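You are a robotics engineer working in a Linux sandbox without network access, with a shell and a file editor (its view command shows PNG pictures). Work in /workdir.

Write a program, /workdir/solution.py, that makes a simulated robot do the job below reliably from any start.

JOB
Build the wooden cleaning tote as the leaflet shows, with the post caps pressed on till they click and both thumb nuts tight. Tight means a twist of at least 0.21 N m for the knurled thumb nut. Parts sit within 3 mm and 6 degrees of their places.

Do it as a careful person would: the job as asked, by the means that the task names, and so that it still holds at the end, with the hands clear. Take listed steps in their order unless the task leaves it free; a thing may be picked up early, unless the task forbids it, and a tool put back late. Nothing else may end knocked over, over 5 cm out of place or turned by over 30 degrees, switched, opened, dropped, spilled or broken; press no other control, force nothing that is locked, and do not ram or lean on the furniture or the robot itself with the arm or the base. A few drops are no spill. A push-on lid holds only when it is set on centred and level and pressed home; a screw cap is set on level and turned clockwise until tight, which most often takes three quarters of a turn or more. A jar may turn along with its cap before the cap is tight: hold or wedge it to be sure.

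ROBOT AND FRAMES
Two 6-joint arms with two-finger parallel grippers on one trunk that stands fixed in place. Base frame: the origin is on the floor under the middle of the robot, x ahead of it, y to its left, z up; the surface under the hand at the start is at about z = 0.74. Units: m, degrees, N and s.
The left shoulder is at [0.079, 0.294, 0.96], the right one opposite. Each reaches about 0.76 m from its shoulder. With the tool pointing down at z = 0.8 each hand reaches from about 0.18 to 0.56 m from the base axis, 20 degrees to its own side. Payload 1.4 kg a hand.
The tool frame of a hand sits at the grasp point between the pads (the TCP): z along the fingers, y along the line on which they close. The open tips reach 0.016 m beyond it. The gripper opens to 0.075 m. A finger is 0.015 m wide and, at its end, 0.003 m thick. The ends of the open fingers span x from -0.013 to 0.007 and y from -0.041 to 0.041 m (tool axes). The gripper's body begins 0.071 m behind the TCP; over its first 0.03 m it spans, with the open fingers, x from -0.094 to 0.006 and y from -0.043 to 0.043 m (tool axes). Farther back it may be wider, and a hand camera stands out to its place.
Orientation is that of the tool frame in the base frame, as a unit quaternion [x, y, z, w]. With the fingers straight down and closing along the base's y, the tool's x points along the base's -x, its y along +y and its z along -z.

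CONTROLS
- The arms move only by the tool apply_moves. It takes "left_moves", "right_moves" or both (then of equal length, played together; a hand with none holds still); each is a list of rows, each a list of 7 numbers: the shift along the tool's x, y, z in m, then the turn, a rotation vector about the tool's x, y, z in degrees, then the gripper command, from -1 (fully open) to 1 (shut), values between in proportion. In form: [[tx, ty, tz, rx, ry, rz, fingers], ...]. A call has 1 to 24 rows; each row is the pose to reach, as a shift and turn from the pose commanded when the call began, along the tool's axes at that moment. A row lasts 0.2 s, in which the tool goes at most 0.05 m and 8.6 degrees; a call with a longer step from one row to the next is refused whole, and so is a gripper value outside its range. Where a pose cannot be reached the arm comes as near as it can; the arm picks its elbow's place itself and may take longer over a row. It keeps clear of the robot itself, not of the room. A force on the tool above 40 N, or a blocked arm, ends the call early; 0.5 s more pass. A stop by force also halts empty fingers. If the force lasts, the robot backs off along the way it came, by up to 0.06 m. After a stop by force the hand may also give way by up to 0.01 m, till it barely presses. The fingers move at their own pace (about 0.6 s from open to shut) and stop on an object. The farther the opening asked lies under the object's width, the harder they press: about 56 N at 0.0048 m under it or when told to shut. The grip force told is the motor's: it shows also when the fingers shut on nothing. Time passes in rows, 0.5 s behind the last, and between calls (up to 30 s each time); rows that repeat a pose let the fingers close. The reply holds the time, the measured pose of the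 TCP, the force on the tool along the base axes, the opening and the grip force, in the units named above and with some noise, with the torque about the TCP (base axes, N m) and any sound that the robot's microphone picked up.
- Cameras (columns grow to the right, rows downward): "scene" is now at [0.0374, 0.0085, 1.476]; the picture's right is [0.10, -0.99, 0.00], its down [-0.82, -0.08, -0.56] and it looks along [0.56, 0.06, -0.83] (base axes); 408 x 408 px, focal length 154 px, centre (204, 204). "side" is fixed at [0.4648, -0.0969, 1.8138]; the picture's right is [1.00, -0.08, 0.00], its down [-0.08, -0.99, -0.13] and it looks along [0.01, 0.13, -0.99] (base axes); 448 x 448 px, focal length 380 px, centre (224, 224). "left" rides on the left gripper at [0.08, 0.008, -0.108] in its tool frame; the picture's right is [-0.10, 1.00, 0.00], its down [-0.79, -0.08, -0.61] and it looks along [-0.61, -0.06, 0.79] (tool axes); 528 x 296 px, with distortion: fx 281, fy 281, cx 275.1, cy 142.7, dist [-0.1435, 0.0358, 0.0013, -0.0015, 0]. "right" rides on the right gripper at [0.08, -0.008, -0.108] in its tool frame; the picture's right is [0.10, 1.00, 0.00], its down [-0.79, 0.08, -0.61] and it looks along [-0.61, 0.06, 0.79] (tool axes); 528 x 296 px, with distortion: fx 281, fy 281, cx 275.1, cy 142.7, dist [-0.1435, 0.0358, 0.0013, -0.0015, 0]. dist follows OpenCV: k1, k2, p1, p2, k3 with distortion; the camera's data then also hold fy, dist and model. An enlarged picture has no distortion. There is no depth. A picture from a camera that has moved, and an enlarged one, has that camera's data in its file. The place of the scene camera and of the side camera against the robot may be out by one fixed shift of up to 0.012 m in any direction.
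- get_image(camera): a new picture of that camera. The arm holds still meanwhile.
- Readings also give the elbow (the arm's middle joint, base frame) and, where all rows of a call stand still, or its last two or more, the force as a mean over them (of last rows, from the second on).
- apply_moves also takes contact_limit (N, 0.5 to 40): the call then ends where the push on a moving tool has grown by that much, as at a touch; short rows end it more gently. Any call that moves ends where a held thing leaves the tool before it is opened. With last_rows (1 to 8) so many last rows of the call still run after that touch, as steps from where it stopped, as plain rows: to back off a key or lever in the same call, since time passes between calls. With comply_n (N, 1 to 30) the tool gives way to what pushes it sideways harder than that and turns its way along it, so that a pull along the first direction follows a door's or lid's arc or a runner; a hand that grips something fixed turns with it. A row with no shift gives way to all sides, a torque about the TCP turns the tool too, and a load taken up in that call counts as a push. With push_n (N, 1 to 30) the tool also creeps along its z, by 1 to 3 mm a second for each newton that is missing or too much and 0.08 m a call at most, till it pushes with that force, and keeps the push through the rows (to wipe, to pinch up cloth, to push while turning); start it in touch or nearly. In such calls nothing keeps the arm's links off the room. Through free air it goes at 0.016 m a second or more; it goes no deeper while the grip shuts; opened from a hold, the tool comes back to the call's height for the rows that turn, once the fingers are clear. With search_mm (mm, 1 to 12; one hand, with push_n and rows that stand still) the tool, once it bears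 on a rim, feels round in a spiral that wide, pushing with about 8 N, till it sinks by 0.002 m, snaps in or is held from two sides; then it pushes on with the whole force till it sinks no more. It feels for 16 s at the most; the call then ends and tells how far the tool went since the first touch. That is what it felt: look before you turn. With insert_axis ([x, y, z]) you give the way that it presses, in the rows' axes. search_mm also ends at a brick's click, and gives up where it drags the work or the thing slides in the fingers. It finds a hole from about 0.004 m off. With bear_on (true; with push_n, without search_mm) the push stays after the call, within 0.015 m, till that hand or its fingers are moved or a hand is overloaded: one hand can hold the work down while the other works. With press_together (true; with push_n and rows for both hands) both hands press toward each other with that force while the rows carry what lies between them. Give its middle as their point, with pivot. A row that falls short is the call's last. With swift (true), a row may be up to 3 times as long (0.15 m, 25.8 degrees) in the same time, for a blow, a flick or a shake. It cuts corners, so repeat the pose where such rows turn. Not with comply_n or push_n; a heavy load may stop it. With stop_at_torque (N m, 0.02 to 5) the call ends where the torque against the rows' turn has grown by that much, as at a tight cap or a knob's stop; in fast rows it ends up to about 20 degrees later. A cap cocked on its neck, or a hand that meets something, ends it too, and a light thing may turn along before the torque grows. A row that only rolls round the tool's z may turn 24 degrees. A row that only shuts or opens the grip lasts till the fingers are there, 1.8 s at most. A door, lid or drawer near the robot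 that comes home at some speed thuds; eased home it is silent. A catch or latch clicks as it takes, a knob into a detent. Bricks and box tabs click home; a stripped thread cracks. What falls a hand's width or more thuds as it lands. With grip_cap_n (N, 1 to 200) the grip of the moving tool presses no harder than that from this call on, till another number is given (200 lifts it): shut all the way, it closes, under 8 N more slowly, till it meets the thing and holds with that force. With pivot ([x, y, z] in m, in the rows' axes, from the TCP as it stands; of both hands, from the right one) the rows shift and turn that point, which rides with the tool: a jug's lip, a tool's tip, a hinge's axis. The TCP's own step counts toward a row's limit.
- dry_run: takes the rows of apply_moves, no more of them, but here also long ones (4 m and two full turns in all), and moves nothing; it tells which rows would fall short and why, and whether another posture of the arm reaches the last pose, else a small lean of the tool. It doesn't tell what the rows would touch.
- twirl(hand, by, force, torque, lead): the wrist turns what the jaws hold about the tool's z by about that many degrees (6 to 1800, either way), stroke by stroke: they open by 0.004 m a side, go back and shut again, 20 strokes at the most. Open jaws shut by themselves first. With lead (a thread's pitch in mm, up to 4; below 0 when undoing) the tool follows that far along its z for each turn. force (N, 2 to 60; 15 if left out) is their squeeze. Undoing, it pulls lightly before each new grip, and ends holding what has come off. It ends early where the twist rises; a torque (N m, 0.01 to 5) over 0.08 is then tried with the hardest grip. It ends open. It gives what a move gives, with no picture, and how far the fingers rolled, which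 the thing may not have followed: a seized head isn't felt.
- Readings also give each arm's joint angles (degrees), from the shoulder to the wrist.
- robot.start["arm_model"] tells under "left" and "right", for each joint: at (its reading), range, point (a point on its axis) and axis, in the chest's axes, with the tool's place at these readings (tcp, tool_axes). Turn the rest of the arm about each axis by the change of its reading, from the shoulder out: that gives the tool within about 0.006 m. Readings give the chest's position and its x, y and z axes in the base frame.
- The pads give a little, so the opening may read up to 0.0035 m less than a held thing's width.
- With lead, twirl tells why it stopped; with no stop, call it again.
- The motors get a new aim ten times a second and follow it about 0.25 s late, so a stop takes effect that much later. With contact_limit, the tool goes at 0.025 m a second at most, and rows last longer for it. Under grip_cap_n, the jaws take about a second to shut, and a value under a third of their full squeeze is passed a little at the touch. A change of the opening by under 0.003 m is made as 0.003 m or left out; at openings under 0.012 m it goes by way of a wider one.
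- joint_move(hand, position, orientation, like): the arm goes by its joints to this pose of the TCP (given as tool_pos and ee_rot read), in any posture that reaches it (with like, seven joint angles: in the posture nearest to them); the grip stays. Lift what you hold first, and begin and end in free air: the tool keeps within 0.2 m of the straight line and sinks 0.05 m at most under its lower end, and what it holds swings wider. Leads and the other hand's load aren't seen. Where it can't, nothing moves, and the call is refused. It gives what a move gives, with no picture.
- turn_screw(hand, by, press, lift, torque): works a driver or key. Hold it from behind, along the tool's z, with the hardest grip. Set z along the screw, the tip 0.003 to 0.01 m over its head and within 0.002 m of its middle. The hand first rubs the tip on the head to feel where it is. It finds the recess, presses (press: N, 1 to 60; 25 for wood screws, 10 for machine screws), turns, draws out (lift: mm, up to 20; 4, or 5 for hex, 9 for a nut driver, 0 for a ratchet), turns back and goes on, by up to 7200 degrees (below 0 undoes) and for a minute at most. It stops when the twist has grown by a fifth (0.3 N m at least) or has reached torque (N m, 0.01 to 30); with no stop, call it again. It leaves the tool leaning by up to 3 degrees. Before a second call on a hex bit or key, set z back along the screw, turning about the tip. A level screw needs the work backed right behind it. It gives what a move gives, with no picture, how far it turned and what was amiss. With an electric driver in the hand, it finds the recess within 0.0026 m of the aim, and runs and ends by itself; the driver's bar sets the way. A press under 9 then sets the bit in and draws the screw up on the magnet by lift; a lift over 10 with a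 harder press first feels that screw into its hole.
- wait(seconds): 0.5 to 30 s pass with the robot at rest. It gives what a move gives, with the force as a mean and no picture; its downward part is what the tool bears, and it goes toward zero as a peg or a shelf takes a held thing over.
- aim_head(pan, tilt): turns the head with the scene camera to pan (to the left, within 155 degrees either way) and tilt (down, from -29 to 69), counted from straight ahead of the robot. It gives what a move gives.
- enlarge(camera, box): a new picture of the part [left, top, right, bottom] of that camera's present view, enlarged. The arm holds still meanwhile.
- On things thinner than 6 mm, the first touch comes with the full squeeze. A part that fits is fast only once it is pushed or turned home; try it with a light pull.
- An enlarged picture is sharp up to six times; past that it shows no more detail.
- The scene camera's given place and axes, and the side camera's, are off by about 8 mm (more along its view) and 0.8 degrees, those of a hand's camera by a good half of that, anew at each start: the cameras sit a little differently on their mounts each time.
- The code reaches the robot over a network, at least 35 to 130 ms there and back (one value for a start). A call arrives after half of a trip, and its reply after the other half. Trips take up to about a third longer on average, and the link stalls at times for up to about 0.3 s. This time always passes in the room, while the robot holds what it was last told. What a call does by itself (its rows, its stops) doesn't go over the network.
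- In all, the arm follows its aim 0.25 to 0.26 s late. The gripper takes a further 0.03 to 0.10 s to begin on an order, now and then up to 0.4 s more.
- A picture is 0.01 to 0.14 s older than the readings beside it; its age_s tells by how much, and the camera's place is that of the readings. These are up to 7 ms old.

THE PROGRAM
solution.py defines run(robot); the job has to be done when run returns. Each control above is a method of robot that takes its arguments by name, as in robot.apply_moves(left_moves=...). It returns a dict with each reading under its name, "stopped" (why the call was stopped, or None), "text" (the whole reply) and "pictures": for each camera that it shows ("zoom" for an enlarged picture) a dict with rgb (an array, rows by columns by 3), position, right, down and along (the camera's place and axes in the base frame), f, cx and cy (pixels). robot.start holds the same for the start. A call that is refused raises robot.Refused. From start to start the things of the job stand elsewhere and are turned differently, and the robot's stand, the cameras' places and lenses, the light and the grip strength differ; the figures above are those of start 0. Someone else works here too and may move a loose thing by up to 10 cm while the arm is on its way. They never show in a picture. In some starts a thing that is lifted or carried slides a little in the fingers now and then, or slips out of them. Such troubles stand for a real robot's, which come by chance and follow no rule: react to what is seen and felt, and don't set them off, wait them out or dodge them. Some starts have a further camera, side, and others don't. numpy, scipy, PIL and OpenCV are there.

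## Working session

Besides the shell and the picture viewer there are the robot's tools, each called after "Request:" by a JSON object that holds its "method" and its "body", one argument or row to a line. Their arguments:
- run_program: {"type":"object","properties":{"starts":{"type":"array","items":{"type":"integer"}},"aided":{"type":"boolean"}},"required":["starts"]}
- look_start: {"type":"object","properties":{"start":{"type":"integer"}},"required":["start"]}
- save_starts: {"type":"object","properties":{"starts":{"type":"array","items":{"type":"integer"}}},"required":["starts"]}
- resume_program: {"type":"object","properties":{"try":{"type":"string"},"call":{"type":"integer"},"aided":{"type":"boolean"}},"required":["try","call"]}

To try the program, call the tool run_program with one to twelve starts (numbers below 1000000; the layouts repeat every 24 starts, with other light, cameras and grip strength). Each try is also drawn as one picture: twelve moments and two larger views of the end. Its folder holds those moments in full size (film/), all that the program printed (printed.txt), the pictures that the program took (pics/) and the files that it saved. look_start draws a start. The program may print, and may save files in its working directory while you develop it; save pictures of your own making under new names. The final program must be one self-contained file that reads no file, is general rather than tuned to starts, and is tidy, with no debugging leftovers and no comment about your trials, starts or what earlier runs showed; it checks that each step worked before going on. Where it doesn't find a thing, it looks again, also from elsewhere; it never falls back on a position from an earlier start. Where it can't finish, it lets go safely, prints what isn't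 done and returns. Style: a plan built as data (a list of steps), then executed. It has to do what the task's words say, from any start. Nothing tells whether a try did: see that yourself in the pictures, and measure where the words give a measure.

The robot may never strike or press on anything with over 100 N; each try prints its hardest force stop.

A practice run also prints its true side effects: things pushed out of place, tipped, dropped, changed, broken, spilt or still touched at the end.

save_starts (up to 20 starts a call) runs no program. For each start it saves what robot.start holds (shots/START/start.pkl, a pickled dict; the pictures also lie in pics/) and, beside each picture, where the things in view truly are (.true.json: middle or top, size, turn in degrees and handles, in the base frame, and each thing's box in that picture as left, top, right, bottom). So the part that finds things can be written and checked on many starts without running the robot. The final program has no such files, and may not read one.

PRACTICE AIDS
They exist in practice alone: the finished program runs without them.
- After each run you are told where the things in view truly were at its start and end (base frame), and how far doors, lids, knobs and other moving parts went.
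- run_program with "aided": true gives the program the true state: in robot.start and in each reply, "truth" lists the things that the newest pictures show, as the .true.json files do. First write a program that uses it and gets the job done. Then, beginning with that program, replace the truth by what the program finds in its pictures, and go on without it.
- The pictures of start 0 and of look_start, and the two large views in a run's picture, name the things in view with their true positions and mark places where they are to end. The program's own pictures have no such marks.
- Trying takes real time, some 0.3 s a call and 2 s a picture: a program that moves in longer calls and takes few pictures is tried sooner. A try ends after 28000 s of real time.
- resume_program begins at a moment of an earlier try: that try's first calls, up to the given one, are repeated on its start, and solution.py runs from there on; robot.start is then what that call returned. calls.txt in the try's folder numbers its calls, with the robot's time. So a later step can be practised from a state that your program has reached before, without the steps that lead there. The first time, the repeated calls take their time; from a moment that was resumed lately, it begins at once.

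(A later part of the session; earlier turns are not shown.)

```bash
cd /workdir && cat src/60_choose.py
```

```text
# ----------------------------------------------------------------- choices

def hold(tilt, pad, lowest):
    """The tool's pose on a part: a point (x, z) of the pads on the part's axis, the fingertips at a height."""
    T = pointing(np.zeros(3), 0, tilt * DEG) @ shift(-pad[0] * MM, 0, -pad[1] * MM)
    tips = apply(T, np.array([(7, 0, 16), (-4, 0, 15)]) * MM)
    return raised(T, lowest * MM - tips[:, 2].min())


def turns(count):
    return turn("z", np.arange(count) * 2 * np.pi / count)


def tilt_cost(holds):
    return (np.arccos(np.clip(-holds[:, 2, 2], -1, 1)) / (30 * DEG)) ** 2


class Handling:
    """How a kind of part is taken and put in.  Sizes are given in mm.

    The first `exact` holds serve for assembly, the rest for moving it about.  Entry is the height
    over its seat at which it meets its opening, release the greatest at which it may be let go.
    """

    def __init__(self, width, opening, lift, entry, release, symmetry, two_sided, holds, exact):
        self.width, self.opening, self.lift, self.entry, self.release = np.array(
            [width, opening, lift, entry, release]) * MM
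        self.turns = turns(symmetry)
        self.alike = np.concatenate([self.turns, self.turns @ turn("x", np.pi)]) if two_sided else self.turns
        self.holds, self.exact = np.array(holds), exact


TILTS = (0, 15, -15, 30, -28, 42)
HANDLING = {
    "post": Handling(24, 46, 50, 87, 8, 4, True, [hold(t, (-3, 2), 12) for t in (0, 15, 30, -15)]
                     + [hold(t, (1, 9), 16) for t in (45, 60, -30, -45)], 4),
    "panel": Handling(4, 24, 85, 75, 52, 2, False, [hold(t, (-3, 2), 13) for t in (0, 15, 30, -15, -30)], 5),
    "cap": Handling(28, 50, 45, 7, 7, 24, False, [hold(t, (0, 9), -8) for t in TILTS], 1),
    "nut": Handling(28, 50, 45, 9.5, 8, 24, False, [hold(t, (0, 9), -3) for t in TILTS], 1),
    "bar": Handling(26, 48, 45, 25, 8, 2, True,
                    [shift(x) @ hold(t, (0, 9), -4.5) for x in (0, -0.04, 0.04, -0.06) for t in TILTS], 3),
}
PILLAR_OPENING, RAIL_OPENING = 0.04, 0.029
STROKE_STEP, SHORTEST_STROKE = 7.5 * DEG, 6
# Turns of the tool about its pads, for parts that it cannot meet squarely; they turn along as the fingers shut.
SKEWS = np.array([shift(z=9 * MM) @ turn("x", a * DEG) @ turn("z", b * DEG) @ shift(z=-9 * MM)
                  for a in (0, -13, 13) for b in (0, -13, 13)])

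# A place for a part in the frame of a fixture; ways_in are alternative lists of offsets that lead to above it.
Seat = namedtuple("Seat", "name kind colour T ways_in fixture", defaults=([[np.eye(4)]], "base"))
# A way to carry a part: its grasp (the tool in the part's frame) and the hold that this amounts to.
Carry = namedtuple("Carry", "cost arm thing grasp hold")
# A way to move a fixture: its grasp, the poses that it passes, and the loose parts in its way.
Haul = namedtuple("Haul", "cost arm grasp path blockers")


def outline(shape, T):
    """Points round the area that a shape covers, seen from above; T may be a stack of poses."""
    (x0, y0, _), (x1, y1, _) = shape.bounds()
    corners = np.array([(x0, y0, 0), (x1, y0, 0), (x1, y1, 0), (x0, y1, 0)])
    return apply(T, np.linspace(corners, np.roll(corners, -1, 0), 8, endpoint=False).reshape(-1, 3))[..., :2]


class Ground:
    """A map of the distance to the nearest of some convex areas, and to the table's edge if that is given."""

    CORNER, CELL = np.array([0.0, -0.8]), 2 * MM

    def __init__(self, areas, table_edges=None):
        free = np.ones((800, 450), np.uint8)
        if table_edges is not None:
            places = np.stack(np.meshgrid(np.arange(450), np.arange(800)), -1) * self.CELL + self.CORNER
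            free[(places @ table_edges[:, :2].T + table_edges[:, 2]).max(-1) > 0.02] = 0
        for points in areas:
            cv2.fillConvexPoly(free, cv2.convexHull(self.cells(points.reshape(-1, 2))), 0)
        self.distances = cv2.distanceTransform(free, cv2.DIST_L2, 5) * self.CELL

    def cells(self, points):
        return np.round((points - self.CORNER) / self.CELL).astype(np.int32)

    def clearance(self, points):
        """The least distance over the last but one axis of the points."""
        cells = np.clip(self.cells(points), 0, (449, 799))
        return self.distances[cells[..., 1], cells[..., 0]].min(-1)


def grid(xs, ys, yaws):
    """Poses on the table, by place and heading."""
    x, y = np.meshgrid(xs, ys)
    return shift(x.reshape(-1, 1), y.reshape(-1, 1)) @ turn("z", np.asarray(yaws))


class Planner:
    """Chooses arms, grasps and places by the effort that they take."""

    def __init__(self, world, arms):
        self.world, self.arms = world, arms
        self.reserved = []

    def loose(self, kind=None, colour=None):
        """The known parts that are still to be put in."""
        return [t for t in self.world.things if t.kind in HANDLING and t.known() and t.parent is not self.world.base
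                and kind in (None, t.kind) and colour in (None, t.colour)]

    def picks(self, arm, thing, skews=SKEWS[:1]):
        """For each hold the least effort of taking a part, and the grasp for that."""
        way, where = HANDLING[thing.kind], thing.world()
        T = where @ way.alike[:, None] @ way.holds[:, None, None] @ skews
        square = np.broadcast_to((np.abs(T[..., :1, 2, 1]) < 0.12) & (T[..., :1, 2, 2] < -0.4), T.shape[:3])
        tips = apply(T, np.vstack(finger_points(FINGER_BACK[1:2], way.opening)) * MM)[..., 2].min(-1)
        T = raised(T, np.maximum(self.world.table.world()[2, 3] + 2.2 * MM - tips, 0))
        cost = np.full(square.shape, np.inf)
        cost[square] = arm.space(way.opening, [thing]).effort(T[square], np.array([0, 0.2, 0.5, 1]) * way.lift)
        cost = (cost + 12 * norm(skews[:, :3, :3] - np.eye(3)).sum(1)).reshape(len(T), -1)
        best = T.reshape(len(T), -1, 4, 4)[np.arange(len(T)), cost.argmin(1)]
        return cost.min(1) + tilt_cost(way.holds) + 15 * np.abs(way.holds[:, 0, 3]), inverse(where) @ best

    def placings(self, arm, seat, holds, part=None):
        """For each hold the least effort of putting a part in its seat, and the turn in the seat for that."""
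        way = HANDLING[seat.kind]
        T = self.world.all(seat.fixture)[0].world() @ seat.T @ way.turns[None] @ holds[:, None]
        space = Space(self.world, arm.tool, way.width + 0.016, but=[part])
        cost = space.effort(T, np.linspace(way.release, way.entry + 0.025, 4), 0.012)
        cost += np.minimum(space.effort(T, [8 * MM], 0.012), 1)
        return cost.min(1), way.turns[cost.argmin(1)]

    def seat_costs(self, arm, seat):
        way = HANDLING[seat.kind]
        return np.r_[self.placings(arm, seat, way.holds[:way.exact])[0], np.full(len(way.holds) - way.exact, np.inf)]

    def carry(self, seat, parts):
        """The easiest way to bring one of some parts straight to a seat."""
        found = [Carry(np.inf, None, None, None, None)]
        for arm in self.arms:
            placing = self.seat_costs(arm, seat)
            for thing in parts if np.isfinite(placing).any() else ():
                picking, grasps = self.picks(arm, thing)
                k = np.argmin(picking + placing)
                found.append(Carry(picking[k] + placing[k], arm, thing, grasps[k], HANDLING[seat.kind].holds[k]))
        return min(found, key=lambda carry: carry.cost)

    def spots(self, thing):
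        """Free poses on the table for a part, by place and by twelve headings, and a cost for their lack of room."""
        others = [footprint(t) for t in self.world.things if t.known() and t is not thing and t.kind != "stand"
                  and not isinstance(t.parent, Tool)]
        ground = Ground(others + self.reserved, self.world.table_edges)
        T = grid(np.arange(0.27, 0.59, 0.02), np.arange(-0.56, 0.57, 0.025), np.arange(12) * 30 * DEG)
        room = ground.clearance(outline(thing.shape, T))
        cost = np.where(room > 0.022, 2 * np.maximum(1 - room / 0.06, 0) ** 2, np.inf)
        some = np.isfinite(cost).any(1)
        return self.world.table.world() @ T[some] @ KINDS[thing.kind].rests[0].T, cost[some]

    def ferry(self, thing, seat=None, held=None):
        """A way to set a part upright on a free spot from which it can go to a seat, and that spot."""
        way = HANDLING[thing.kind]
        spots, spot_costs = self.spots(thing)
        onward, options = np.full(spot_costs.shape, np.inf), []
        for arm in self.arms:
            space = arm.space(way.opening, [thing])
            reach = np.array([space.reach(spots @ T, (0, way.lift)) for T in way.holds])
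            later = self.seat_costs(arm, seat) if seat else np.where(np.arange(len(reach)) < way.exact, 0, np.inf)
            onward = np.minimum(onward, (reach + (later + tilt_cost(way.holds))[:, None, None]).min(0))
            if held is None:
                options += [(Carry(cost, arm, thing, grasp, T), costs) for cost, grasp, T, costs
                            in zip(*self.picks(arm, thing, SKEWS), way.holds, reach) if np.isfinite(cost)]
            elif held is arm:
                T = inverse(thing.T)
                options.append((Carry(0, arm, thing, T, T), space.reach(spots @ T, (0, way.lift))))
        step = max(1, 12 // len(way.turns))
        onward = np.minimum(np.min([np.roll(onward, k, 1) for k in range(0, 12, step)], 0), 8)
        spot_costs = spot_costs + onward + 2 * norm(spots[..., :2, 3] - thing.world()[:2, 3])
        best = (np.inf, None, None)
        for carry, costs in sorted(options, key=lambda option: option[0].cost)[:8]:
            near = np.unravel_index(np.argsort(costs + spot_costs, None)[:60], costs.shape)
            space = Space(self.world, carry.arm.tool, way.opening, but=[thing])
            costs = carry.cost + spot_costs[near] + space.effort(spots[near] @ carry.hold, (0, way.lift / 2, way.lift))
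            if costs.min() < best[0]:
                best = costs.min(), carry, spots[near][costs.argmin()]
        if best[1] is None:
            raise Trouble(f"no arm can move a {thing.kind} to a free spot")
        return best[1]._replace(cost=best[0]), best[2]

    def haul(self, fixture, goal, grasps, opening, handle=None):
        """The easiest way to move the base or the rack along the table to a goal."""
        world, start = self.world, fixture.world()
        path = np.array([between(start, goal, share) for share in np.linspace(0, 1, 9)])
        fixed = [t for t in world.things if t.known() and t.kind in ("base", "rack", "leaflet") and t is not fixture]
        swept = outline(fixture.shape, path)
        room = Ground([footprint(t) for t in fixed]).clearance(swept)
        if room.min() < min(0.02, room[0] - 3 * MM, room[-1] - 3 * MM) or room[1:].min() <= 0:
            return Haul(np.inf, None, None, path, [])
        lane = Ground([swept[k:k + 2] for k in range(8)])
        blockers = [t for t in self.loose() if t.parent is world.table and lane.clearance(footprint(t)) < 0.018]
        found = []
        for arm in self.arms:
            space = arm.space(opening, [handle])
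            cost = np.max([space.reach(T @ grasps, (0, 0.04)) for T in path[::2]], 0) + tilt_cost(grasps)
            easy = np.argsort(cost)[:12]
            cost = cost[easy] + space.effort(start @ grasps[easy], (0, 0.02, 0.04, 0.06), 0.01)
            found.append(Haul(cost.min() / 2 + 1.5 * len(blockers), arm, grasps[easy[cost.argmin()]], path, blockers))
        return min(found, key=lambda haul: haul.cost)

    def best_haul(self, fixture, goals, costs, *how):
        """Tries the goals from the cheapest on, while a better sum may still come."""
        best = Haul(np.inf, None, None, None, [])
        for k in np.argsort(costs)[:150]:
            if costs[k] >= best.cost:
                break
            haul = self.haul(fixture, goals[k], *how)
            if haul.cost + costs[k] < best.cost:
                best = haul._replace(cost=haul.cost + costs[k])
        if best.arm is None:
            raise Trouble(f"there is no way to move the {fixture.kind}")
        return best

    def reach_costs(self, arm, kind, poses, heights):
        """The least strain of holding a part at each of some poses, in any hold that serves for assembly."""
        way, space = HANDLING[kind], arm.space()
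        holds = way.holds[:way.exact]
        return np.min([space.reach(poses[:, None] @ way.turns[::1 + len(way.turns) // 20] @ T, heights).min(1) + cost
                       for T, cost in zip(holds, tilt_cost(holds))], 0)

    def work_costs(self, poses, seats):
        """How hard it is to fill the seats with the base at each of some poses."""
        total = np.zeros(len(poses))
        for seat in reversed(seats):
            ok, way, costs = np.isfinite(total), HANDLING[seat.kind], []
            parts = np.array([t.world() for t in self.loose(seat.kind)]).reshape(-1, 4, 4)
            for arm in self.arms:
                away = np.isinf(self.reach_costs(arm, seat.kind, parts, (0,))).mean() if len(parts) else 0
                fetching = (np.inf if away > 0.8 else 0) if seat.kind == "panel" else away
                costs.append(fetching + self.reach_costs(arm, seat.kind, poses[ok] @ seat.T, (0, way.entry + 0.03)))
            total[ok] += np.min(costs, 0)
        return total

    def base_haul(self, seats):
        """How to bring the base to where the arms can work on it; None if it stands well."""
        world, start = self.world, self.world.base.world()
        goals = world.table.world() @ grid(np.arange(0.32, 0.5, 0.015), np.arange(-0.22, 0.23, 0.02),
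                                           heading(start) + np.arange(-90, 91, 15) * DEG).reshape(-1, 4, 4)
        fixed = [footprint(t) for t in world.things if t.known() and t.kind in ("rack", "leaflet")]
        room = Ground(fixed + self.reserved[:1], world.table_edges).clearance(outline(world.base.shape, goals))
        goals, room = goals[room > 0.022], room[room > 0.022]
        costs = self.work_costs(goals, seats) + 3 * np.maximum(1 - room / 0.05, 0) ** 2
        costs += 3 * norm(goals[:, :2, 3] - start[:2, 3]) + 0.5 * np.abs(wrap(heading(goals) - heading(start)))
        grasps = np.concatenate([shift(x * MM, y * MM) @ turns(12) @ hold(tilt, (-3, 2), 124)
                                 for x, y in MIDDLES for tilt in (0, 15, 30)])
        haul = self.best_haul(world.base, goals, costs, grasps, PILLAR_OPENING)
        return haul if haul.cost + 1 < self.work_costs(start[None], seats)[0] else None

    def rack_haul(self):
        """How to draw the rack near by one of its panels; None if all of them are within reach."""
        rack, way = self.world.rack, HANDLING["panel"]
        panels, start = self.world.children(rack), rack.world()
        moves = grid(np.arange(-0.2, 0.01, 0.0125), np.arange(-0.08, 0.081, 0.02), np.arange(-10, 11, 10) * DEG)
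        goals = (shift(*start[:3, 3]) @ moves @ pose(rot=start[:3, :3])).reshape(-1, 4, 4)
        goals = np.concatenate([start[None], goals])
        costs = np.min([np.max([self.reach_costs(arm, "panel", goals @ panel.seat, (0, way.lift + 0.01))
                                for panel in panels], 0) for arm in self.arms], 0)
        if costs[0] < 2:
            return None, None
        room = Ground([], self.world.table_edges).clearance(np.minimum(outline(rack.shape, goals), (0.58, 1)))
        costs = np.where(room > 0.015, costs + 12 * norm(goals[:, :2, 3] - start[:2, 3]), np.inf)
        costs += 3 * np.abs(wrap(heading(goals) - heading(start)))
        handle = min(panels, key=lambda panel: panel.world()[0, 3])
        grasps = (handle.T @ way.turns[:, None] @ way.holds).reshape(-1, 4, 4)
        return self.best_haul(rack, goals, costs, grasps, way.opening, handle), handle

    def rack_return(self, home):
        """How to push the empty rack back to where it stood, by a pair of its rails."""
        steps = np.arange(-2, 3) * 0.0125
        moves = grid(steps, steps, np.arange(-8, 9, 8) * DEG).reshape(-1, 4, 4)
        costs = 100 * norm(moves[:, :2, 3]) + 3 * np.abs(heading(moves))
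        goals = shift(*home[:3, 3]) @ moves @ pose(rot=home[:3, :3])
        grasps = np.concatenate([shift(0, y * MM) @ turns(2) @ hold(tilt, (0, 9), 15)
                                 for y in RACK_SLOTS for tilt in TILTS[:5]])
        return self.best_haul(self.world.rack, goals, costs, grasps, RAIL_OPENING)

    def stroke(self, arm, seat, hold):
        """The longest run of clockwise turns about a nut's seat that an arm can make with a hold."""
        base, way, offsets = self.world.base, HANDLING["nut"], turns(round(2 * np.pi / STROKE_STEP))[::-1]
        T = base.world() @ seat.T @ offsets @ hold
        space = Space(self.world, arm.tool, way.opening, but=[base, arm.load(), *self.world.children(base)])
        easy, open_above = space.effort(T, (0, way.entry)) < 1.5, space.effort(T, [way.entry + 0.025]) < 3
        spans = [np.roll(easy, -k).argmin() * open_above[k] for k in range(len(T))]
        return np.roll(offsets, -np.argmax(spans), 0)[:max(spans)]

    def views(self, arm, point):
        """Tool poses from which the hand's camera sees a point, with their effort."""
        T = np.concatenate([pointing(point, np.arange(24) * 15 * DEG, tilt * DEG)
                            @ shift(distance * np.sin(angle) - 0.08, 0, 0.108 - distance * np.cos(angle))
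                            for tilt in (-20, 0, 15, 30) for distance in (0.27, 0.34) for angle in (0.35, 0.55)])
        cost = arm.space(FULL_GAP).effort(T, wanted=0.06) + 20 * np.maximum(TABLE_Z + 0.16 - T[:, 2, 3], 0)
        eyes = (T @ arm.mount)[:, :3, 3]
        cost[[STAND.hides(point[None], eye, 0.01)[0] for eye in eyes]] = np.inf
        return T[cost < 2.5], cost[cost < 2.5]
```

```bash
cd /workdir && cat src/70_job.py
```

```text
# ------------------------------------------------------------------ skills

PAD = np.array([[0, 0, 8 * MM]])
HOVER = 0.045
SLOTS = [Seat("slot", "panel", None, T, fixture="rack") for T in RACK_SEATS]
SEATED = spread((0.6, 0.6, 4), (0.7, 0.7, 2))
LOOK_AROUND = [(x, y) for y in (0.09, 0.27, 0.45) for x in (0.25, 0.48)]


class Job:
    """The skills that the steps of the plan call for."""

    def __init__(self, robot):
        self.robot, self.world = robot, World()
        self.arms = [Arm(robot, self.world, side) for side in SIDES]
        self.planner = Planner(self.world, self.arms)
        self.rack_home, self.tries = None, 0

    def use(self, arm):
        """Parks every arm but one."""
        for other in self.arms:
            if other is not arm:
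                other.park()

    def holder(self):
        return next((arm for arm in self.arms if arm.load()), None)

    # -- looking

    def survey(self):
        """Checks what is known and looks for what is not, with the head's camera."""
        world, lens = self.world, self.robot.start["pictures"]["scene"]
        self.use(None)
        if world.head is None:
            self.robot.aim_head(pan=0, tilt=61)
        boxes = [np.add((u, v, u, v), (-0.235, -0.235, 0.235, 0.235)) * lens["f"] + lens["cx"]
                 for v in (-0.17, 0.15) for u in (-0.6, -0.2, 0.2, 0.6)]
        data = stitch([self.robot.enlarge(camera="scene", box=[round(v) for v in box])["pictures"]["zoom"]
                       for box in boxes])
        world.head = world.head or Camera(world.belief, world.floor, camera_pose(data), spread((6, 6, 9), 0.6))
        picture = Picture(data, world.head)
        if world.table_edges is None:
            world.map_table(picture)
        for thing in world.children(world.table):
            world.track(picture, thing)
        world.find_lost(picture)
        for panel in world.children(world.rack) if world.rack.known() else ():
            world.observe(picture, panel)
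        if not world.base.known():
            raise Trouble("the base is not to be seen")

    def calibrate(self):
        """Each hand's camera looks at its fingers, and at the base from postures that differ widely."""
        base = self.world.base
        for arm in self.arms:
            self.use(arm)
            views, costs = self.planner.views(arm, base.world()[:3, 3] + 0.04 * UP)
            postures, apart = backward(arm.side, views), np.full(len(views), 1.5)
            for k in range(5):
                best = np.argmax(apart - 0.3 * costs)
                apart = np.minimum(apart, norm(postures - postures[best]))
                arm.travel(views[best])
                if k == 0:
                    arm.find_fingers()
                if not self.world.track(arm.look(), base) and not base.known():
                    raise Trouble("the base is not where it was")

    def look_around(self):
        """Searches the table with the hands' cameras while anything is missing."""
        for arm, (x, y) in itertools.product(sorted(self.arms, key=lambda arm: arm.parked), LOOK_AROUND):
            if not self.world.missing():
                return
            views, costs = self.planner.views(arm, np.array([x, y * SIDES[arm.side], TABLE_Z]))
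            if len(views):
                self.use(arm)
                arm.travel(views[np.argmin(costs + RANDOM.random(len(costs)))])
                lost = self.world.missing()
                self.world.find_lost(arm.look())
                for thing in lost:
                    if thing.known() and not any(self.world.track(arm.look(), thing)
                                                 for _ in self.side_views(arm, thing) if thing.known()):
                        thing.parent = None

    def inspect(self, arm, thing):
        """Makes sure of a thing under the hand, and of its neighbours."""
        world, place = self.world, thing.world()[:3, 3]
        picture = arm.look()
        root = thing if thing.parent is world.table else thing.parent
        near = [t for t in world.children(world.table) if t.kind != "leaflet" and t is not root
                and norm(t.world()[:3, 3] - place) < 0.1 + t.shape.ball()[1]]
        if False in [world.track(picture, t) for t in [root] + near]:
            raise Trouble("something has been moved")
        if thing.kind in HANDLING and not world.observe(arm.look(place, thing.shape.ball()[1] + 0.02), thing):
            raise Trouble(f"the {thing.kind} cannot be made out")

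    def check_load(self, arm, picture=None):
        """Measures how the part sits in the fingers."""
        part = arm.load()
        if not arm.holds(HANDLING[part.kind].width):
            raise Trouble(f"the {part.kind} is not in the fingers")
        picture = picture or arm.look(part.world()[:3, 3], part.shape.ball()[1] + 0.01)
        axes = adjoint(inverse(part.T))
        creep, slide, knock = [axes @ spread((across, 0.1, along), (deg / 10, deg, deg / 10)) @ axes.T
                               for across, along, deg in ((0.3, 0.3, 0.3), (0.8, 5, 2), (6, 7, 12))]
        slide += spread((0, 0, 3), 0)
        part.loosen(creep)
        if self.world.observe(picture, part, slacks=[slide] if part.kind == "panel" else [slide, knock]) is False:
            raise Trouble(f"the {part.kind} cannot be made out in the fingers")

    def side_views(self, arm, part):
        """Takes the hand's camera to places that see a part from its side, the nearest first."""
        views, costs = self.planner.views(arm, part.world()[:3, 3])
        eyes = apply(inverse(part.world()), (views @ arm.mount)[:, :3, 3])
        costs += norm(backward(arm.side, views) - arm.tool.q) - 8 * np.minimum(np.abs(eyes[:, 1]) / norm(eyes), 0.55)
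        for _ in range(min(3, len(views))):
            best = costs.argmin()
            costs += 3 * (norm(eyes - eyes[best]) < 0.15)
            arm.travel(views[best])
            yield

    def check_seat(self, arm, part, above=0.0):
        """Makes sure that a part sits in its seat; if not, it counts as loose or as lost."""
        world, expected, found = self.world, part.T, False
        for _ in itertools.chain([] if part.kind == "panel" else [None], self.side_views(arm, part)):
            picture = arm.look(part.world()[:3, 3], part.shape.ball()[1] + 0.05)
            slacks = [spread((1, 1, HANDLING[part.kind].release / MM / 2), 2)]
            if world.observe(picture, part.parent, True) and world.observe(picture, part, slacks=slacks):
                off = part.T[:3, 3] - part.seat[:3, 3]
                if norm(off[:2]) < 3 * MM and -2.5 * MM < off[2] < above + 2.5 * MM:
                    return
                found = off[2] > 0
                if not found:
                    part.attach(part.parent, expected, SEATED)
        part.attach(world.table if found else None, inverse(world.table.world()) @ part.world(), spread(1.5, 2))
        raise Trouble(f"the {part.kind} is not in its seat")

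    # -- taking and setting down

    def seize(self, arm, thing, grasp, opening):
        """Goes to a thing, looks at it and shuts the fingers on it."""
        self.use(arm)
        arm.opening = opening
        planned = thing.world() @ grasp
        arm.travel(raised(planned, HOVER))
        self.inspect(arm, thing)
        T = thing.world() @ grasp
        if norm(T[:3, 3] - planned[:3, 3]) > 0.012 or norm(to_twist(inverse(T) @ planned)[3:]) > 10 * DEG:
            raise Trouble(f"the {thing.kind} stands otherwise than was thought")
        arm.settle(raised(T, HOVER - 5 * MM), PAD, 2.5 * MM, 6 * MM)
        arm.glide(raised(T, 1.5 * MM), GENTLE)
        if not arm.settle(T, PAD, 1.2 * MM, 1.2 * MM, 5) and norm(arm.miss(T, PAD)).max() > 5 * MM:
            raise Trouble(f"the fingers do not get to the {thing.kind}")
        arm.grip(0)

    def take(self, carry):
        arm, part, way = carry.arm, carry.thing, HANDLING[carry.thing.kind]
        self.seize(arm, part, carry.grasp, way.opening)
        off = to_twist(inverse(arm.tool.world()) @ part.world() @ carry.grasp) * (1, 0, 1, 0, 1, 0)
        axes = adjoint(carry.hold)
        part.attach(arm.tool, from_twist(off) @ inverse(carry.hold), axes @ spread((1.5, 0.3, 1.5), (0.7, 2, 0.7)) @ axes.T)
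        self.tries = 0
        self.check_load(arm)
        arm.rise(max(way.lift, way.entry) + 5 * MM)
        self.check_load(arm)

    def let_go(self, arm, opening):
        arm.grip(opening)
        arm.rise(HOVER + 5 * MM)

    def put_down(self, arm, spot):
        """Stands the held part on a free spot of the table."""
        part = arm.load()
        way = HANDLING[part.kind]
        arm.travel(raised(spot, way.lift) @ inverse(part.T))
        self.check_load(arm)
        T, foot = spot @ inverse(part.T), apply(part.T, part.shape.bounds()[0][None] * UP)
        arm.glide(raised(T, 8 * MM))
        arm.settle(raised(T, 6 * MM), np.vstack([PAD, foot]), 2 * MM, 3 * MM, 3)
        arm.follow([raised(arm.command, -arm.miss(T, foot)[0, 2] - 4 * MM)], GENTLE)
        self.world.set_down(part, part.world(), KINDS[part.kind].rests[0], 2, 3)
        self.let_go(arm, way.opening)
        if not self.world.track(arm.look(spot[:3, 3], part.shape.ball()[1] + 0.025), part):
            raise Trouble(f"the {part.kind} did not stay where it was set down")

    def empty_hand(self, seat=None):
        """A held panel goes back into the rack, any other part onto the table."""
        arm = self.holder()
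        if arm and arm.load().kind == "panel":
            taken = [panel.seat for panel in self.world.children(self.world.rack)]
            slots = [slot for slot in SLOTS if not any(T is slot.T for T in taken)]
            holds = inverse(arm.load().T)[None]
            Shelving(self, arm, min(slots, key=lambda slot: self.planner.placings(arm, slot, holds)[0][0])).run()
        elif arm:
            self.use(arm)
            self.put_down(arm, self.planner.ferry(arm.load(), seat, arm)[1])

    def move_aside(self, part, seat=None):
        carry, spot = self.planner.ferry(part, seat)
        self.take(carry)
        self.put_down(carry.arm, spot)

    def haul(self, fixture, haul, opening, handle=None):
        """Clears the way for the base or the rack and moves it."""
        arm = haul.arm
        self.planner.reserved.append(outline(fixture.shape, haul.path))
        try:
            self.empty_hand()
            for part in haul.blockers:
                self.move_aside(part)
        finally:
            self.planner.reserved.pop()
        self.seize(arm, handle or fixture, inverse(handle.T) @ haul.grasp if handle else haul.grasp, opening)
        self.drag(arm, fixture, haul.path[1:])
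        self.let_go(arm, opening)
        self.world.set_down(fixture, fixture.world(), fixture.rest, 3, 2)
        if not self.world.track(arm.look(), fixture):
            fixture.parent = None
            raise Trouble(f"the {fixture.kind} is not where it was set down")

    def drag(self, arm, fixture, path):
        """Leads a gripped fixture through some poses, watching it: it trails the hand and may turn in the fingers."""
        world, start = self.world, arm.tool.world()
        lead = raised(start, 4 * MM if fixture is world.base else 0)
        arm.settle(lead, PAD, 4 * MM, 1.5 * MM, 5)
        attitude, sag, level = inverse(planar(start)) @ start, arm.command @ inverse(arm.aim(lead)), lead[2, 3]
        for goal in path:
            for _ in range(4):
                grasp = inverse(planar(fixture.world())) @ planar(arm.tool.world())
                lead = raised(planar(goal) @ inverse(planar(fixture.world())) @ lead, level - arm.tool.world()[2, 3])
                if np.isinf(arm.space().reach(lead)) or norm(lead[:3, 3] - arm.tool.world()[:3, 3]) > 0.09:
                    raise Trouble(f"the {fixture.kind} has to be gripped anew")
                arm.follow([sag @ arm.aim(lead)], STEADY)
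                world.set_down(fixture, planar(arm.tool.world()) @ inverse(grasp), fixture.rest, 4, 3)
                fixture.loosen(spread(1.5, 1))
                if world.track(arm.look(), fixture) is False:
                    raise Trouble(f"the {fixture.kind} does not come along")
                if norm(outline(fixture.shape, fixture.world()) - outline(fixture.shape, goal)).max() < 0.015:
                    break
            else:
                raise Trouble(f"the {fixture.kind} sticks")
        arm.glide(planar(arm.tool.world()) @ attitude, GENTLE)

    def draw_rack_near(self):
        if not self.world.rack.known():
            raise Trouble("the rack is not to be seen")
        if self.rack_home is None:
            self.rack_home = self.world.rack.world()
            self.planner.reserved = [footprint(self.world.rack)]
        haul, handle = self.planner.rack_haul()
        if haul:
            self.haul(self.world.rack, haul, HANDLING["panel"].opening, handle)

    def put_rack_back(self):
        def astray():
            off = inverse(self.rack_home) @ self.world.rack.world()
            return norm(off[:2, 3]) > 0.036 or abs(wrap(heading(off), np.pi)) > 15 * DEG

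        if astray():
            self.haul(self.world.rack, self.planner.rack_return(self.rack_home), RAIL_OPENING)
        if astray():
            raise Trouble("the rack is not back in its place")

    def bring_base(self, seats):
        haul = self.planner.base_haul(seats)
        if haul:
            self.haul(self.world.base, haul, PILLAR_OPENING)

    # -- putting in

    def fetch(self, seat):
        """Takes a part for a seat, by way of a free spot if no arm can bring one straight there."""
        def choice():
            parts = sorted(self.planner.loose(seat.kind, seat.colour), key=lambda t: norm(t.world()[:3, 3] - place))
            if not parts:
                raise Trouble(f"no {seat.name} is to be seen")
            stuck = norm(parts[0].world()[:2, 3] - place[:2]) < 0.01
            return self.planner.carry(seat, parts[:1] if stuck else parts), parts[0]

        place = (self.world.base.world() @ seat.T)[:3, 3]
        carry, nearest = choice()
        if seat.kind != "panel" and carry.cost > 3.5:
            self.move_aside(nearest, seat)
            carry = choice()[0]
        if np.isinf(carry.cost):
            raise Trouble(f"no {seat.kind} can be brought to its place")
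        self.take(carry)

    def install(self, seat):
        """Puts a part in; one that has twice not gone in is set down and gripped anew."""
        arm = self.holder()
        if arm and (self.tries >= 2 or np.isinf(self.planner.placings(arm, seat, inverse(arm.load().T)[None])[0][0])):
            self.empty_hand(seat)
        if not self.holder():
            self.fetch(seat)
        self.tries += 1
        INSERTIONS.get(seat.kind, Insertion)(self, self.holder(), seat).run()

    def tighten(self, seat):
        if not any(part.seat is seat.T for part in self.world.children(self.world.base)):
            self.install(seat)
        Tightening(self, seat).run()

    # -- after trouble

    def back_off(self):
        """Lifts the hands clear; a part that is well in the fingers stays there."""
        for arm in self.arms:
            if not arm.parked:
                part, arm.command = arm.load(), arm.read()
                if part and not arm.holds(HANDLING[part.kind].width):
                    part.parent = None
                if arm.opening == 0 and not arm.load():
                    arm.grip(arm.gap() + 0.016)
                arm.rise(max(0.04, TABLE_Z + 0.19 - arm.tool.world()[2, 3]))

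    def recover(self):
        """Backs off and finds again whatever has gone missing."""
        self.back_off()
        if self.world.missing():
            self.survey()
            self.look_around()

    def give_up(self):
        self.back_off()
        self.empty_hand()
        self.use(None)
```

```bash
cd /workdir && cat src/75_insert.py src/80_plan.py; cat tmp/hooks.py; cat tmp/ed.py
```

```text
class Insertion:
    """Puts the part that an arm holds into its seat."""

    def __init__(self, job, arm, seat):
        self.job, self.world, self.arm, self.seat = job, job.world, arm, seat
        self.part, self.way = arm.load(), HANDLING[seat.kind]
        self.fixture, self.entry = job.world.all(seat.fixture)[0], self.way.entry
        self.turn = job.planner.placings(arm, seat, inverse(self.part.T)[None], self.part)[1][0]
        low, high = self.part.shape.bounds()
        self.feet = np.array([(x * (high[0] - high[1]), 0, low[2]) for x in (-1, 1)])
        self.sag = np.eye(4)

    def goal(self, height, offset=np.eye(4)):
        """The tool's pose with the part at a height over its seat."""
        return self.fixture.world() @ self.seat.T @ raised(offset, height) @ self.turn @ inverse(self.part.T)

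    def command(self, height, offset=np.eye(4)):
        return self.sag @ self.arm.aim(self.goal(height, offset))

    def points(self):
        return apply(self.part.T, self.feet)

    def height(self):
        return self.arm.miss(self.goal(0), self.points())[:, 2].mean()

    def sight(self):
        """Measures the part against its fixture in one enlarged picture."""
        world, arm = self.world, self.arm
        picture = arm.look(apply(self.part.world(), self.feet).mean(0), self.part.shape.ball()[1] + 0.03)
        self.job.check_load(arm, picture)
        self.fixture.loosen(resting_spread(self.fixture.T, 0.3, 0.1))
        if not world.track(picture, self.fixture):
            raise Trouble(f"the {self.fixture.kind} cannot be made out")

    def approach(self):
        arm, height = self.arm, self.entry + 0.025
        self.job.use(arm)
        space = arm.space()
        offsets = min(self.seat.ways_in, key=lambda way: space.effort(np.array([self.goal(height, T) for T in way])).sum())
        arm.travel(self.goal(height, offsets[0]))
        self.fixture.loosen(resting_spread(self.fixture.T, 0.7, 0.5))
        if not self.world.track(arm.look(), self.fixture):
            raise Trouble(f"the {self.fixture.kind} is not where it was")
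        self.sight()
        for offset in [*offsets, np.eye(4)]:
            height = max(height - 0.009, self.entry + 8 * MM)
            arm.glide(self.goal(height, offset), GENTLE)
            arm.settle(self.goal(height, offset), self.points(), 1.2 * MM, 3 * MM, 4)

    def line_up(self):
        """Holds the part just over its opening, and notes how far the command has to lead for that."""
        self.sight()
        self.arm.settle(self.goal(self.entry + 4 * MM), self.points(), 0.6 * MM, 1.5 * MM)
        self.sag = self.arm.command @ inverse(self.arm.aim(self.goal(self.height())))

    def wiggle(self, radius):
        """Offsets that lead round a circle and twist to and fro."""
        angles = np.linspace(0, 2 * np.pi, 12, endpoint=False)
        twist = min(radius / self.part.shape.bounds()[1][0], 3 * DEG)
        return [*(shift(radius * np.cos(angles), radius * np.sin(angles)) @ turn("z", twist * np.sin(2 * angles)))]

    def lower(self, floor, stalls):
        """Lowers the part to a height under a light push, wiggling it wherever it sticks."""
        aimed, stalled = self.height(), 0
        while self.height() > floor + 1.5 * MM and stalled <= stalls:
            before = self.height()
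            guided = not stalled and before < self.entry - 4 * MM
            target = min(before - 8 * MM, max(before - 0.017, floor - 5 * MM) if guided else np.inf)
            offsets = self.wiggle((0.4 + 0.8 * stalled) * MM) if stalled else []
            self.arm.send([self.command(h) for h in np.linspace(aimed, target, 4)[1:]]
                          + [self.command(target, offset) for offset in offsets + [np.eye(4)]])
            aimed, stalled = target, 0 if self.height() < before - 3.5 * MM else stalled + 1
            if offsets:
                self.fixture.loosen(resting_spread(self.fixture.T, 0.8, 0.5))
        return self.height() <= floor + 1.5 * MM

    def lowest(self):
        """How far down the hand takes the part."""
        return 0

    def put_in(self):
        """One attempt from just over the opening; True if the part can be let go."""
        if self.lower(self.entry - 7 * MM, 3):
            self.lower(self.lowest(), 2)
        return self.height() < self.way.release + 3 * MM

    def ease_off(self):
        self.arm.follow([self.command(self.height() - MM)], GENTLE)

    def hand_over(self, height=0.0):
        """From now on the part belongs to its fixture."""
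        self.part.seat = self.seat.T
        self.part.attach(self.fixture, self.seat.T @ raised(self.turn, height), SEATED)

    def run(self):
        self.approach()
        for _ in range(2):
            self.line_up()
            if self.put_in():
                return self.finish()
            self.arm.follow([self.command(self.entry + 9 * MM)], GENTLE)
        raise Trouble(f"the {self.seat.kind} does not go in")

    def finish(self):
        self.ease_off()
        self.hand_over()
        self.job.let_go(self.arm, self.way.width + 0.016)
        self.verify()

    def verify(self):
        self.job.check_seat(self.arm, self.part)


class PanelInsertion(Insertion):
    """Where the hand has no room to go along, a panel slides the rest of the way by itself."""

    def lowest(self):
        heights = np.arange(self.way.release, -MM, -2 * MM)
        space = Space(self.world, self.arm.tool, self.way.width + 0.016, but=[self.part])
        room = space.room(backward(self.arm.side, np.array([self.goal(h) for h in heights])))[0]
        return max(heights[room < 8 * MM], default=5 * MM)


class Shelving(Insertion):
    """Stands a panel in a slot of the rack."""

    def __init__(self, job, arm, seat):
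        super().__init__(job, arm, seat)
        self.entry = 0.02

    def approach(self):
        self.job.use(self.arm)
        self.arm.travel(self.goal(self.way.lift + 0.01))
        self.sight()
        for height in (0.06, self.entry + 0.012):
            self.arm.glide(self.goal(height), GENTLE)
            self.arm.settle(self.goal(height), self.points(), 1.5 * MM, 3 * MM, 4)

    def put_in(self):
        self.lower(3 * MM, 3)
        return self.height() < 0.013

    def verify(self):
        self.part.loosen(spread((5, 0, 0), (1, 0, 0)))
        self.job.inspect(self.arm, self.part)


class CapInsertion(Insertion):
    """A cap is pressed, harder step by step, till it is heard to snap home."""

    def put_in(self):
        arm = self.arm
        arm.snapped = False
        self.lower(1.5 * MM, 1)
        for _ in range(12):
            if arm.snapped or arm.reply[arm.side + "_ft_force"][2] > 22 or self.height() < -4 * MM:
                break
            arm.send([raised(arm.command, -3 * MM)] * 2)
        return arm.snapped and self.height() < 4 * MM

    def verify(self):
        """The snap has told."""


class NutInsertion(Insertion):
    """A nut is set on its stud and given a first turn under a light push."""

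    def __init__(self, job, arm, seat):
        super().__init__(job, arm, seat)
        stroke = job.planner.stroke(arm, seat, inverse(self.part.T))
        if len(stroke) < SHORTEST_STROKE:
            raise Trouble("the wrist has no room to turn the nut")
        self.turn, self.stroke = stroke[0], inverse(stroke[0]) @ stroke

    def put_in(self):
        return self.lower(self.entry - 2.7 * MM, 2)

    def finish(self):
        height = self.height()
        self.arm.send([self.command(height - 6 * MM, T) for T in self.stroke])
        self.arm.follow([self.command(height - MM, self.stroke[-1])], GENTLE)
        self.hand_over(height)
        self.arm.grip(self.way.opening)


class Tightening:
    """Runs a started nut down its stud by strokes of the wrist, till it takes the twist."""

    PITCH, STOP, PROOF = 1.25 * MM, 0.3, 0.42

    def __init__(self, job, seat):
        self.job, self.world, self.seat, self.way = job, job.world, seat, HANDLING["nut"]
        self.nut = next(part for part in self.world.children(self.world.base) if part.seat is seat.T)
        options = [(arm, T, job.planner.stroke(arm, seat, T)) for arm in job.arms for T in self.way.holds[:2]]
        self.arm, self.hold, self.stroke = max(
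            options, key=lambda option: len(option[2]) - 6 * option[0].parked - 16 * tilt_cost(option[1][None])[0])
        if len(self.stroke) < SHORTEST_STROKE:
            raise Trouble("the wrist has no room to turn the nut")
        self.sag = np.eye(4)

    def height(self):
        return self.nut.T[2, 3] - self.seat.T[2, 3]

    def goal(self, offset, lift=0.0):
        return self.world.base.world() @ self.seat.T @ raised(offset, self.height() + lift) @ self.hold

    def commands(self, offsets, lift):
        return [self.sag @ self.arm.aim(self.goal(T, lift)) for T in offsets]

    def angle(self):
        """How far the hand has come in its stroke."""
        return (0.3 - heading(self.arm.tool.world() @ inverse(self.goal(self.stroke[0])))) % (2 * np.pi) - 0.3

    def sight(self):
        world, picture = self.world, self.arm.look(self.nut.world()[:3, 3], 0.05)
        world.base.loosen(resting_spread(world.base.T, 1, 1))
        self.nut.loosen(spread((0, 0, 0.5), 0))
        if not world.track(picture, world.base):
            raise Trouble("the base cannot be made out")
        if not world.observe(picture, self.nut, slacks=[spread((0, 0, 3), 0)]):
            self.arm.rise(HOVER)
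            self.job.check_seat(self.arm, self.nut, self.way.entry)
            raise Trouble("the nut is hard to make out")

    def approach(self):
        arm = self.arm
        self.job.use(arm)
        arm.opening = self.way.opening
        if norm(arm.miss(self.goal(self.stroke[0]), PAD)).max() < 0.02:
            arm.rise(0.025)
        arm.travel(self.goal(self.stroke[0], 0.026))
        self.world.track(arm.look(), self.world.base)
        self.sight()
        arm.settle(self.goal(self.stroke[0], 0.022), PAD, 2 * MM, 4 * MM)
        arm.glide(self.goal(self.stroke[0], MM), GENTLE)

    def prove(self):
        """Turns on by small steps; True once the nut is felt to bear plainly more than the twist that is asked."""
        first = self.angle()
        for angle in np.arange(first, min(first + 60 * DEG, (len(self.stroke) - 1) * STROKE_STEP), 1.5 * DEG):
            self.arm.send(self.commands([self.stroke[0] @ turn("z", -angle - 1.5 * DEG)] * 3, -3 * MM))
            if self.arm.twist() > self.PROOF:
                return True
        return False

    def turn_once(self):
        """Grips the nut, turns it as far as the wrist goes and comes back open; True if it is tight."""
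        arm, start = self.arm, self.goal(self.stroke[0])
        arm.settle(start, PAD, MM, 1.5 * MM, 3)
        self.sag = arm.command @ inverse(arm.aim(start))
        arm.grip(0)
        if not arm.holds(self.way.width):
            raise Trouble("the nut is not in the fingers")
        tight = arm.send(self.commands(self.stroke, -3 * MM), self.STOP) and self.height() < 3 * MM and self.prove()
        reached = self.stroke[0] @ turn("z", -self.angle())
        arm.send(self.commands([reached], 0))
        arm.grip(self.way.opening)
        if not tight:
            arm.send(self.commands(self.stroke[max(0, int(self.angle() / STROKE_STEP))::-1], MM))
        return tight

    def run(self):
        self.approach()
        heights, patience = [self.height()], int(3 * 2 * np.pi / (len(self.stroke) * STROKE_STEP))
        while not self.turn_once():
            self.sight()
            heights.append(self.height())
            if len(heights) > patience and heights[-patience - 1] - heights[-1] < 0.8 * self.PITCH:
                raise Trouble("the nut does not run down its stud")
        self.arm.rise(HOVER)


INSERTIONS = {"panel": PanelInsertion, "cap": CapInsertion, "nut": NutInsertion}


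# -------------------------------------------------------------------- plan

def place(x, y, z, yaw=0):
    return shift(x * MM, y * MM, z * MM) @ turn("z", yaw * DEG)


BETWEEN_PILLARS = [[place(0, y, 0, yaw), place(0, 0, 0, yaw)] for y in (-45, 45) for yaw in (-25, 25)]
BESIDE_STUDS = [[place(0, y, 0)] for y in (-45, 45)]
POSTS = [Seat(f"corner post {k + 1}", "post", None, place(x, y, 50)) for k, (x, y) in enumerate(CORNERS)]
DIVIDER = Seat("yellow divider", "panel", "yellow", place(0, 0, 52, 90), BETWEEN_PILLARS)
SIDE_PANELS = [Seat(f"white side panel {k + 1}", "panel", "white", place(x / 2, y, 52), [[place(x / 8, 0, 0)]])
               for k, (x, y) in enumerate(CORNERS)]
END_PANELS = [Seat(f"blue end panel {k + 1}", "panel", "blue", place(x, 0, 52, 90)) for k, x in enumerate((110, -110))]
CAPS = [Seat(f"post cap {k + 1}", "cap", None, place(x, y, 101)) for k, (x, y) in enumerate(CORNERS)]
BAR = Seat("handle bar", "bar", None, place(0, 0, 172, 90), BESIDE_STUDS)
NUTS = [Seat(f"thumb nut {k + 1}", "nut", None, place(x, y, 188)) for k, (x, y) in enumerate(MIDDLES)]
SEATS = [*POSTS, DIVIDER, *SIDE_PANELS, *END_PANELS, *CAPS, BAR, *NUTS]

Step = namedtuple("Step", "name skill arguments")
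PLAN = [
    Step("survey the table", Job.survey, ()),
    Step("calibrate the arms", Job.calibrate, ()),
    Step("look for hidden parts", Job.look_around, ()),
    Step("draw the rack within reach", Job.draw_rack_near, ()),
    Step("set the base within reach", Job.bring_base, (SEATS,)),
    *[Step("put in the " + seat.name, Job.install, (seat,)) for seat in SEATS if seat.kind != "nut"],
    *[Step("screw on the " + seat.name, Job.tighten, (seat,)) for seat in NUTS],
    Step("put the rack back", Job.put_rack_back, ()),
    Step("take the hands clear", Job.use, (None,)),
]
ATTEMPTS = 12


def attempt(job, step, attempts):
    """Tries a step until it has worked, recovering from each trouble."""
    for count in range(attempts):
        try:
            if count:
                job.recover()
            step.skill(job, *step.arguments)
            return True
        except (Trouble, job.robot.Refused) as trouble:
            print(f"{step.name}: {trouble}")
    return False


def run(robot, plan=PLAN):
    job = Job(robot)
    for index, step in enumerate(plan):
        if not attempt(job, step, ATTEMPTS):
            attempt(job, Step("let go", Job.give_up, ()), 2)
            print("Not done:", "; ".join(step.name for step in plan[index:]))
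            return
    print("The tote is built.")


# ==== dev hooks
import sys, time, pickle, os, traceback, builtins
np.set_printoptions(precision=1, suppress=True, linewidth=220)
DEV = dict(n=0, t=0.0, truth=[], job=None, t0=time.time(), calls=0, keep=False, plan=None)
def log(*a): builtins.print('[%4d %4.0f]' % (DEV['calls'], DEV['t']), *a, file=DEV['out'])
def print(*a): log("PRINT", *a)
class Spy:
    def __init__(s, r): s.r = r; s.start = r.start; s.Refused = r.Refused
    def __getattr__(s, k):
        def f(**kw):
            rep = getattr(s.r, k)(**kw); DEV['calls'] += 1
            DEV['t'] = rep.get('t', DEV['t']); DEV['truth'] = rep.get('truth') or DEV['truth']
            extra = [l for l in rep['text'].split('\n') if k in ('apply_moves', 'twirl', 'wait') and l.strip() and not l.startswith(('left', 'right', 'chest', 'head', 't:', 'truth', 'stops so far'))]
            if rep.get('stopped') or extra: log('REPLY', k, rep.get('stopped'), extra)
            return rep
        return f
def truth_err(thing):
    if not DEV['truth'] or not thing.known(): return ''
    c = apply(thing.world(), thing.shape.ball()[0])
    ts = [t for t in DEV['truth'] if thing.kind in t['name']]
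    if not ts: return ''
    t = min(ts, key=lambda t: norm(c - t['centre']))
    return 'err %s tilt %s' % ((c - t['centre']) * 1e3, t['tilt']) if norm(c - t['centre']) < .03 else 'err far'
def overlay(pic, items, bad):
    im = np.ascontiguousarray((255 * (np.clip(pic.rgb[:, :, ::-1], 0, 255) / 255.) ** .75).astype(np.uint8))
    k = 1.5 if im.shape[1] < 600 else 1
    im = cv2.resize(im, None, fx=k, fy=k, interpolation=cv2.INTER_CUBIC)
    for fit, T in items:
        for u in ((pic.project(apply(T, fit.visible(T, 1200)[0])) + .5) * k).astype(int): im[u[1], u[0]] = (0, 0, 255) if bad else (0, 255, 0)
    return im
_best = Fit.best
def best(s, twists=None):
    m = _best(s, twists)
    if m is not None: DEV.setdefault('fits', []).append((s, m))
    return m
Fit.best = best
_update = Belief.update
def update(s, frame, camera, match): DEV['used'] = match; _update(s, frame, camera, match)
Belief.update = update
_observe = World.observe
def observe(s, pic, thing, whole=False, slacks=()):
    DEV['fits'] = []; before = inverse(pic.camera.world()) @ thing.world()
    r = _observe(s, pic, thing, whole, slacks); fits = DEV['fits']; DEV['n'] += 1
    if fits:
        k = [m is DEV['used'] for _, m in fits].index(True) if r else 0; f, m = fits[k]
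        log('  see#%d' % DEV['n'], thing.kind, r, 's%.2f e%d su%.0f' % (m.score, m.evidence, f.surprise(m)), 'tier%d/%d' % (k, len(fits)), f.colour(m.T, ()), 'd', to_twist(inverse(before) @ m.T) / ([MM] * 3 + [DEG] * 3), truth_err(thing))
        cv2.imwrite('o%04d.jpg' % DEV['n'], overlay(pic, [(f, m.T)], not r), [cv2.IMWRITE_JPEG_QUALITY, 80])
        if (DEV['keep'] or (thing.kind == 'panel' and isinstance(thing.parent, Tool))) and pic.camera is not s.head:
            pickle.dump(dict(kind=thing.kind, held=isinstance(thing.parent, Tool), seated=thing.parent is s.base, rgb=pic.raw, f=pic.f, c=pic.centre + .5, dist=pic.dist, covered=pic.covered, T=m.T, ok=r, prior=(f.T, f.cov), cast=pic.camera.cast,
                         kids=[(c.kind, c.seat) for c in s.children(thing)] if whole else [],
                         others=[(t.kind, inverse(pic.camera.world()) @ t.world()) for t in s.things if t.known() and t is not thing and t.kind in KINDS and not (whole and t.parent is thing)]), open('k%04d.pkl' % DEV['n'], 'wb'))
    else: log('  see', thing.kind, r)
    return r
World.observe = observe
_pic = Picture.__init__
def pic_init(s, data, camera): _pic(s, data, camera); s.raw = data['rgb']
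Picture.__init__ = pic_init
def traced(cls, name, show=lambda s, a, r: ''):
    fn = getattr(cls, name)
    def w(s, *a, **k):
        t = time.process_time(); r = fn(s, *a, **k); log(' ' + name, show(s, a, r), '(%.1f)' % (time.process_time() - t)); return r
    setattr(cls, name, w)
def where(arm):
    T = arm.tool.world(); return '%s p%s q%s' % (arm.side[0], (T[:3, 3] * 1e3).round(), (arm.tool.q / DEG).round())
traced(Arm, 'swing', lambda s, a, r: where(s))
traced(Arm, 'grip', lambda s, a, r: '%.1f' % (s.gap() * 1e3))
traced(Arm, 'settle', lambda s, a, r: '%s %s' % (r, (s.miss(a[0], a[1]) * 1e3).ravel()))
traced(Planner, 'carry', lambda s, a, r: '%.1f %s' % (r.cost, r.arm and r.arm.side))
traced(Planner, 'ferry', lambda s, a, r: '%s %.1f %s %s' % (a[0].kind, r[0].cost, r[0].arm.side, r[1][:2, 3] * 1e3))
traced(Planner, 'best_haul', lambda s, a, r: '%s %.1f %s %s -> %s turn %.0f blockers %s' % (a[0].kind, r.cost, r.arm.side, r.path[0][:2, 3] * 1e3, r.path[-1][:2, 3] * 1e3, wrap(heading(r.path[-1]) - heading(r.path[0])) / DEG, [t.kind for t in r.blockers]))
traced(Insertion, 'lower', lambda s, a, r: '%s %s %.1f' % (s.seat.kind, r, s.height() * 1e3))
traced(Job, 'check_seat', lambda s, a, r: '%s %s %s' % (a[1].kind, (a[1].T[:3, 3] - a[1].seat[:3, 3]) * 1e3, truth_err(a[1])))
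traced(Job, 'recover', lambda s, a, r: 'missing %s' % [t.kind for t in s.world.missing()])
traced(Job, 'survey', lambda s, a, r: 'missing %s' % [t.kind for t in s.world.missing()])
traced(World, 'find', lambda s, a, r: '%s %s %s' % (a[1].kind, r, a[1].world()[:3, 3] * 1e3 if r else ''))
traced(Tightening, 'sight', lambda s, a, r: 'h %.1f yaw %.1f %s' % (s.height() * 1e3, heading(s.world.base.world()) / DEG, s.world.base.world()[:2, 3] * 1e3))
traced(Tightening, 'prove', lambda s, a, r: '%s %s' % (r, tq(s.arm)))
traced(Tightening, 'turn_once', lambda s, a, r: '%s n%d' % (r, len(s.stroke)))
def tq(arm):
    F = np.array(arm.reply[arm.side + '_ft_force']); M = np.array(arm.reply[arm.side + '_torque'])
    return 'Mz %.2f F %s lag %.1f q6 %.1f' % (M[2], F, to_twist(inverse(arm.read()) @ arm.command)[5] / DEG, arm.tool.q[5] / DEG)
import re
START = int((re.findall(r'start(\d+)', os.getcwd()) or [-1])[0])
_send = Arm.send
def send(s, commands, torque=None):
    r = _send(s, commands, torque)
    if torque: log('    turned', r, tq(s))
    ins = DEV.get('ins')
    if ins and ins.arm is s and s.load():
        e = apply(inverse(ins.fixture.world() @ ins.seat.T), apply(s.tool.world(), ins.points())) - apply(ins.turn, ins.feet)
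        lag = (s.command[:3, 3] - s.read()[:3, 3]) * 1e3
        log('    .%d' % len(commands), (e[:1 + (abs(ins.feet[0, 0]) > .001)] * 1e3).ravel(), 'lag', lag, 'F', np.array(s.reply[s.side + '_ft_force']), 'M', np.array(s.reply[s.side + '_torque']) * 1e3)
    return r
Arm.send = send
_ins = Insertion.run
def ins_run(s):
    DEV['ins'] = s
    try: _ins(s)
    finally: DEV['ins'] = None
Insertion.run = ins_run
def seated_truth():
    log('TRUTH', [(t['name'][-4:], t['foot_top_z'], t['tilt']) for t in DEV['truth'] if t['foot_top_z'][0] > .747 or t['tilt'] > 3])
_attempt = attempt
def attempt(job, step, n):
    log('STEP', step.name, 'real %.0f cpu %.0f' % (time.time() - DEV['t0'], time.process_time()))
    return _attempt(job, step, n)
_run = run
def run(robot):
    DEV['out'] = open('out.txt', 'w', buffering=1)
    log(os.getcwd())
    try: _run(Spy(robot), DEV['plan'] or PLAN)
    except Exception: log('CRASH', traceback.format_exc()); builtins.print('CRASH')
    seated_truth(); log('END real %.0f cpu %.0f' % (time.time() - DEV['t0'], time.process_time()))
def sub(path, old, new):
    path='/workdir/'+path; s=open(path).read(); assert s.count(old)==1, (path, old[:70], s.count(old)); open(path,'w').write(s.replace(old,new))
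def between(path, a, b, new):
    path='/workdir/'+path; s=open(path).read(); assert s.count(a)==1, (path, a, s.count(a)); i=s.index(a); j=s.index(b,i+1); open(path,'w').write(s[:i]+new+s[j:])
```

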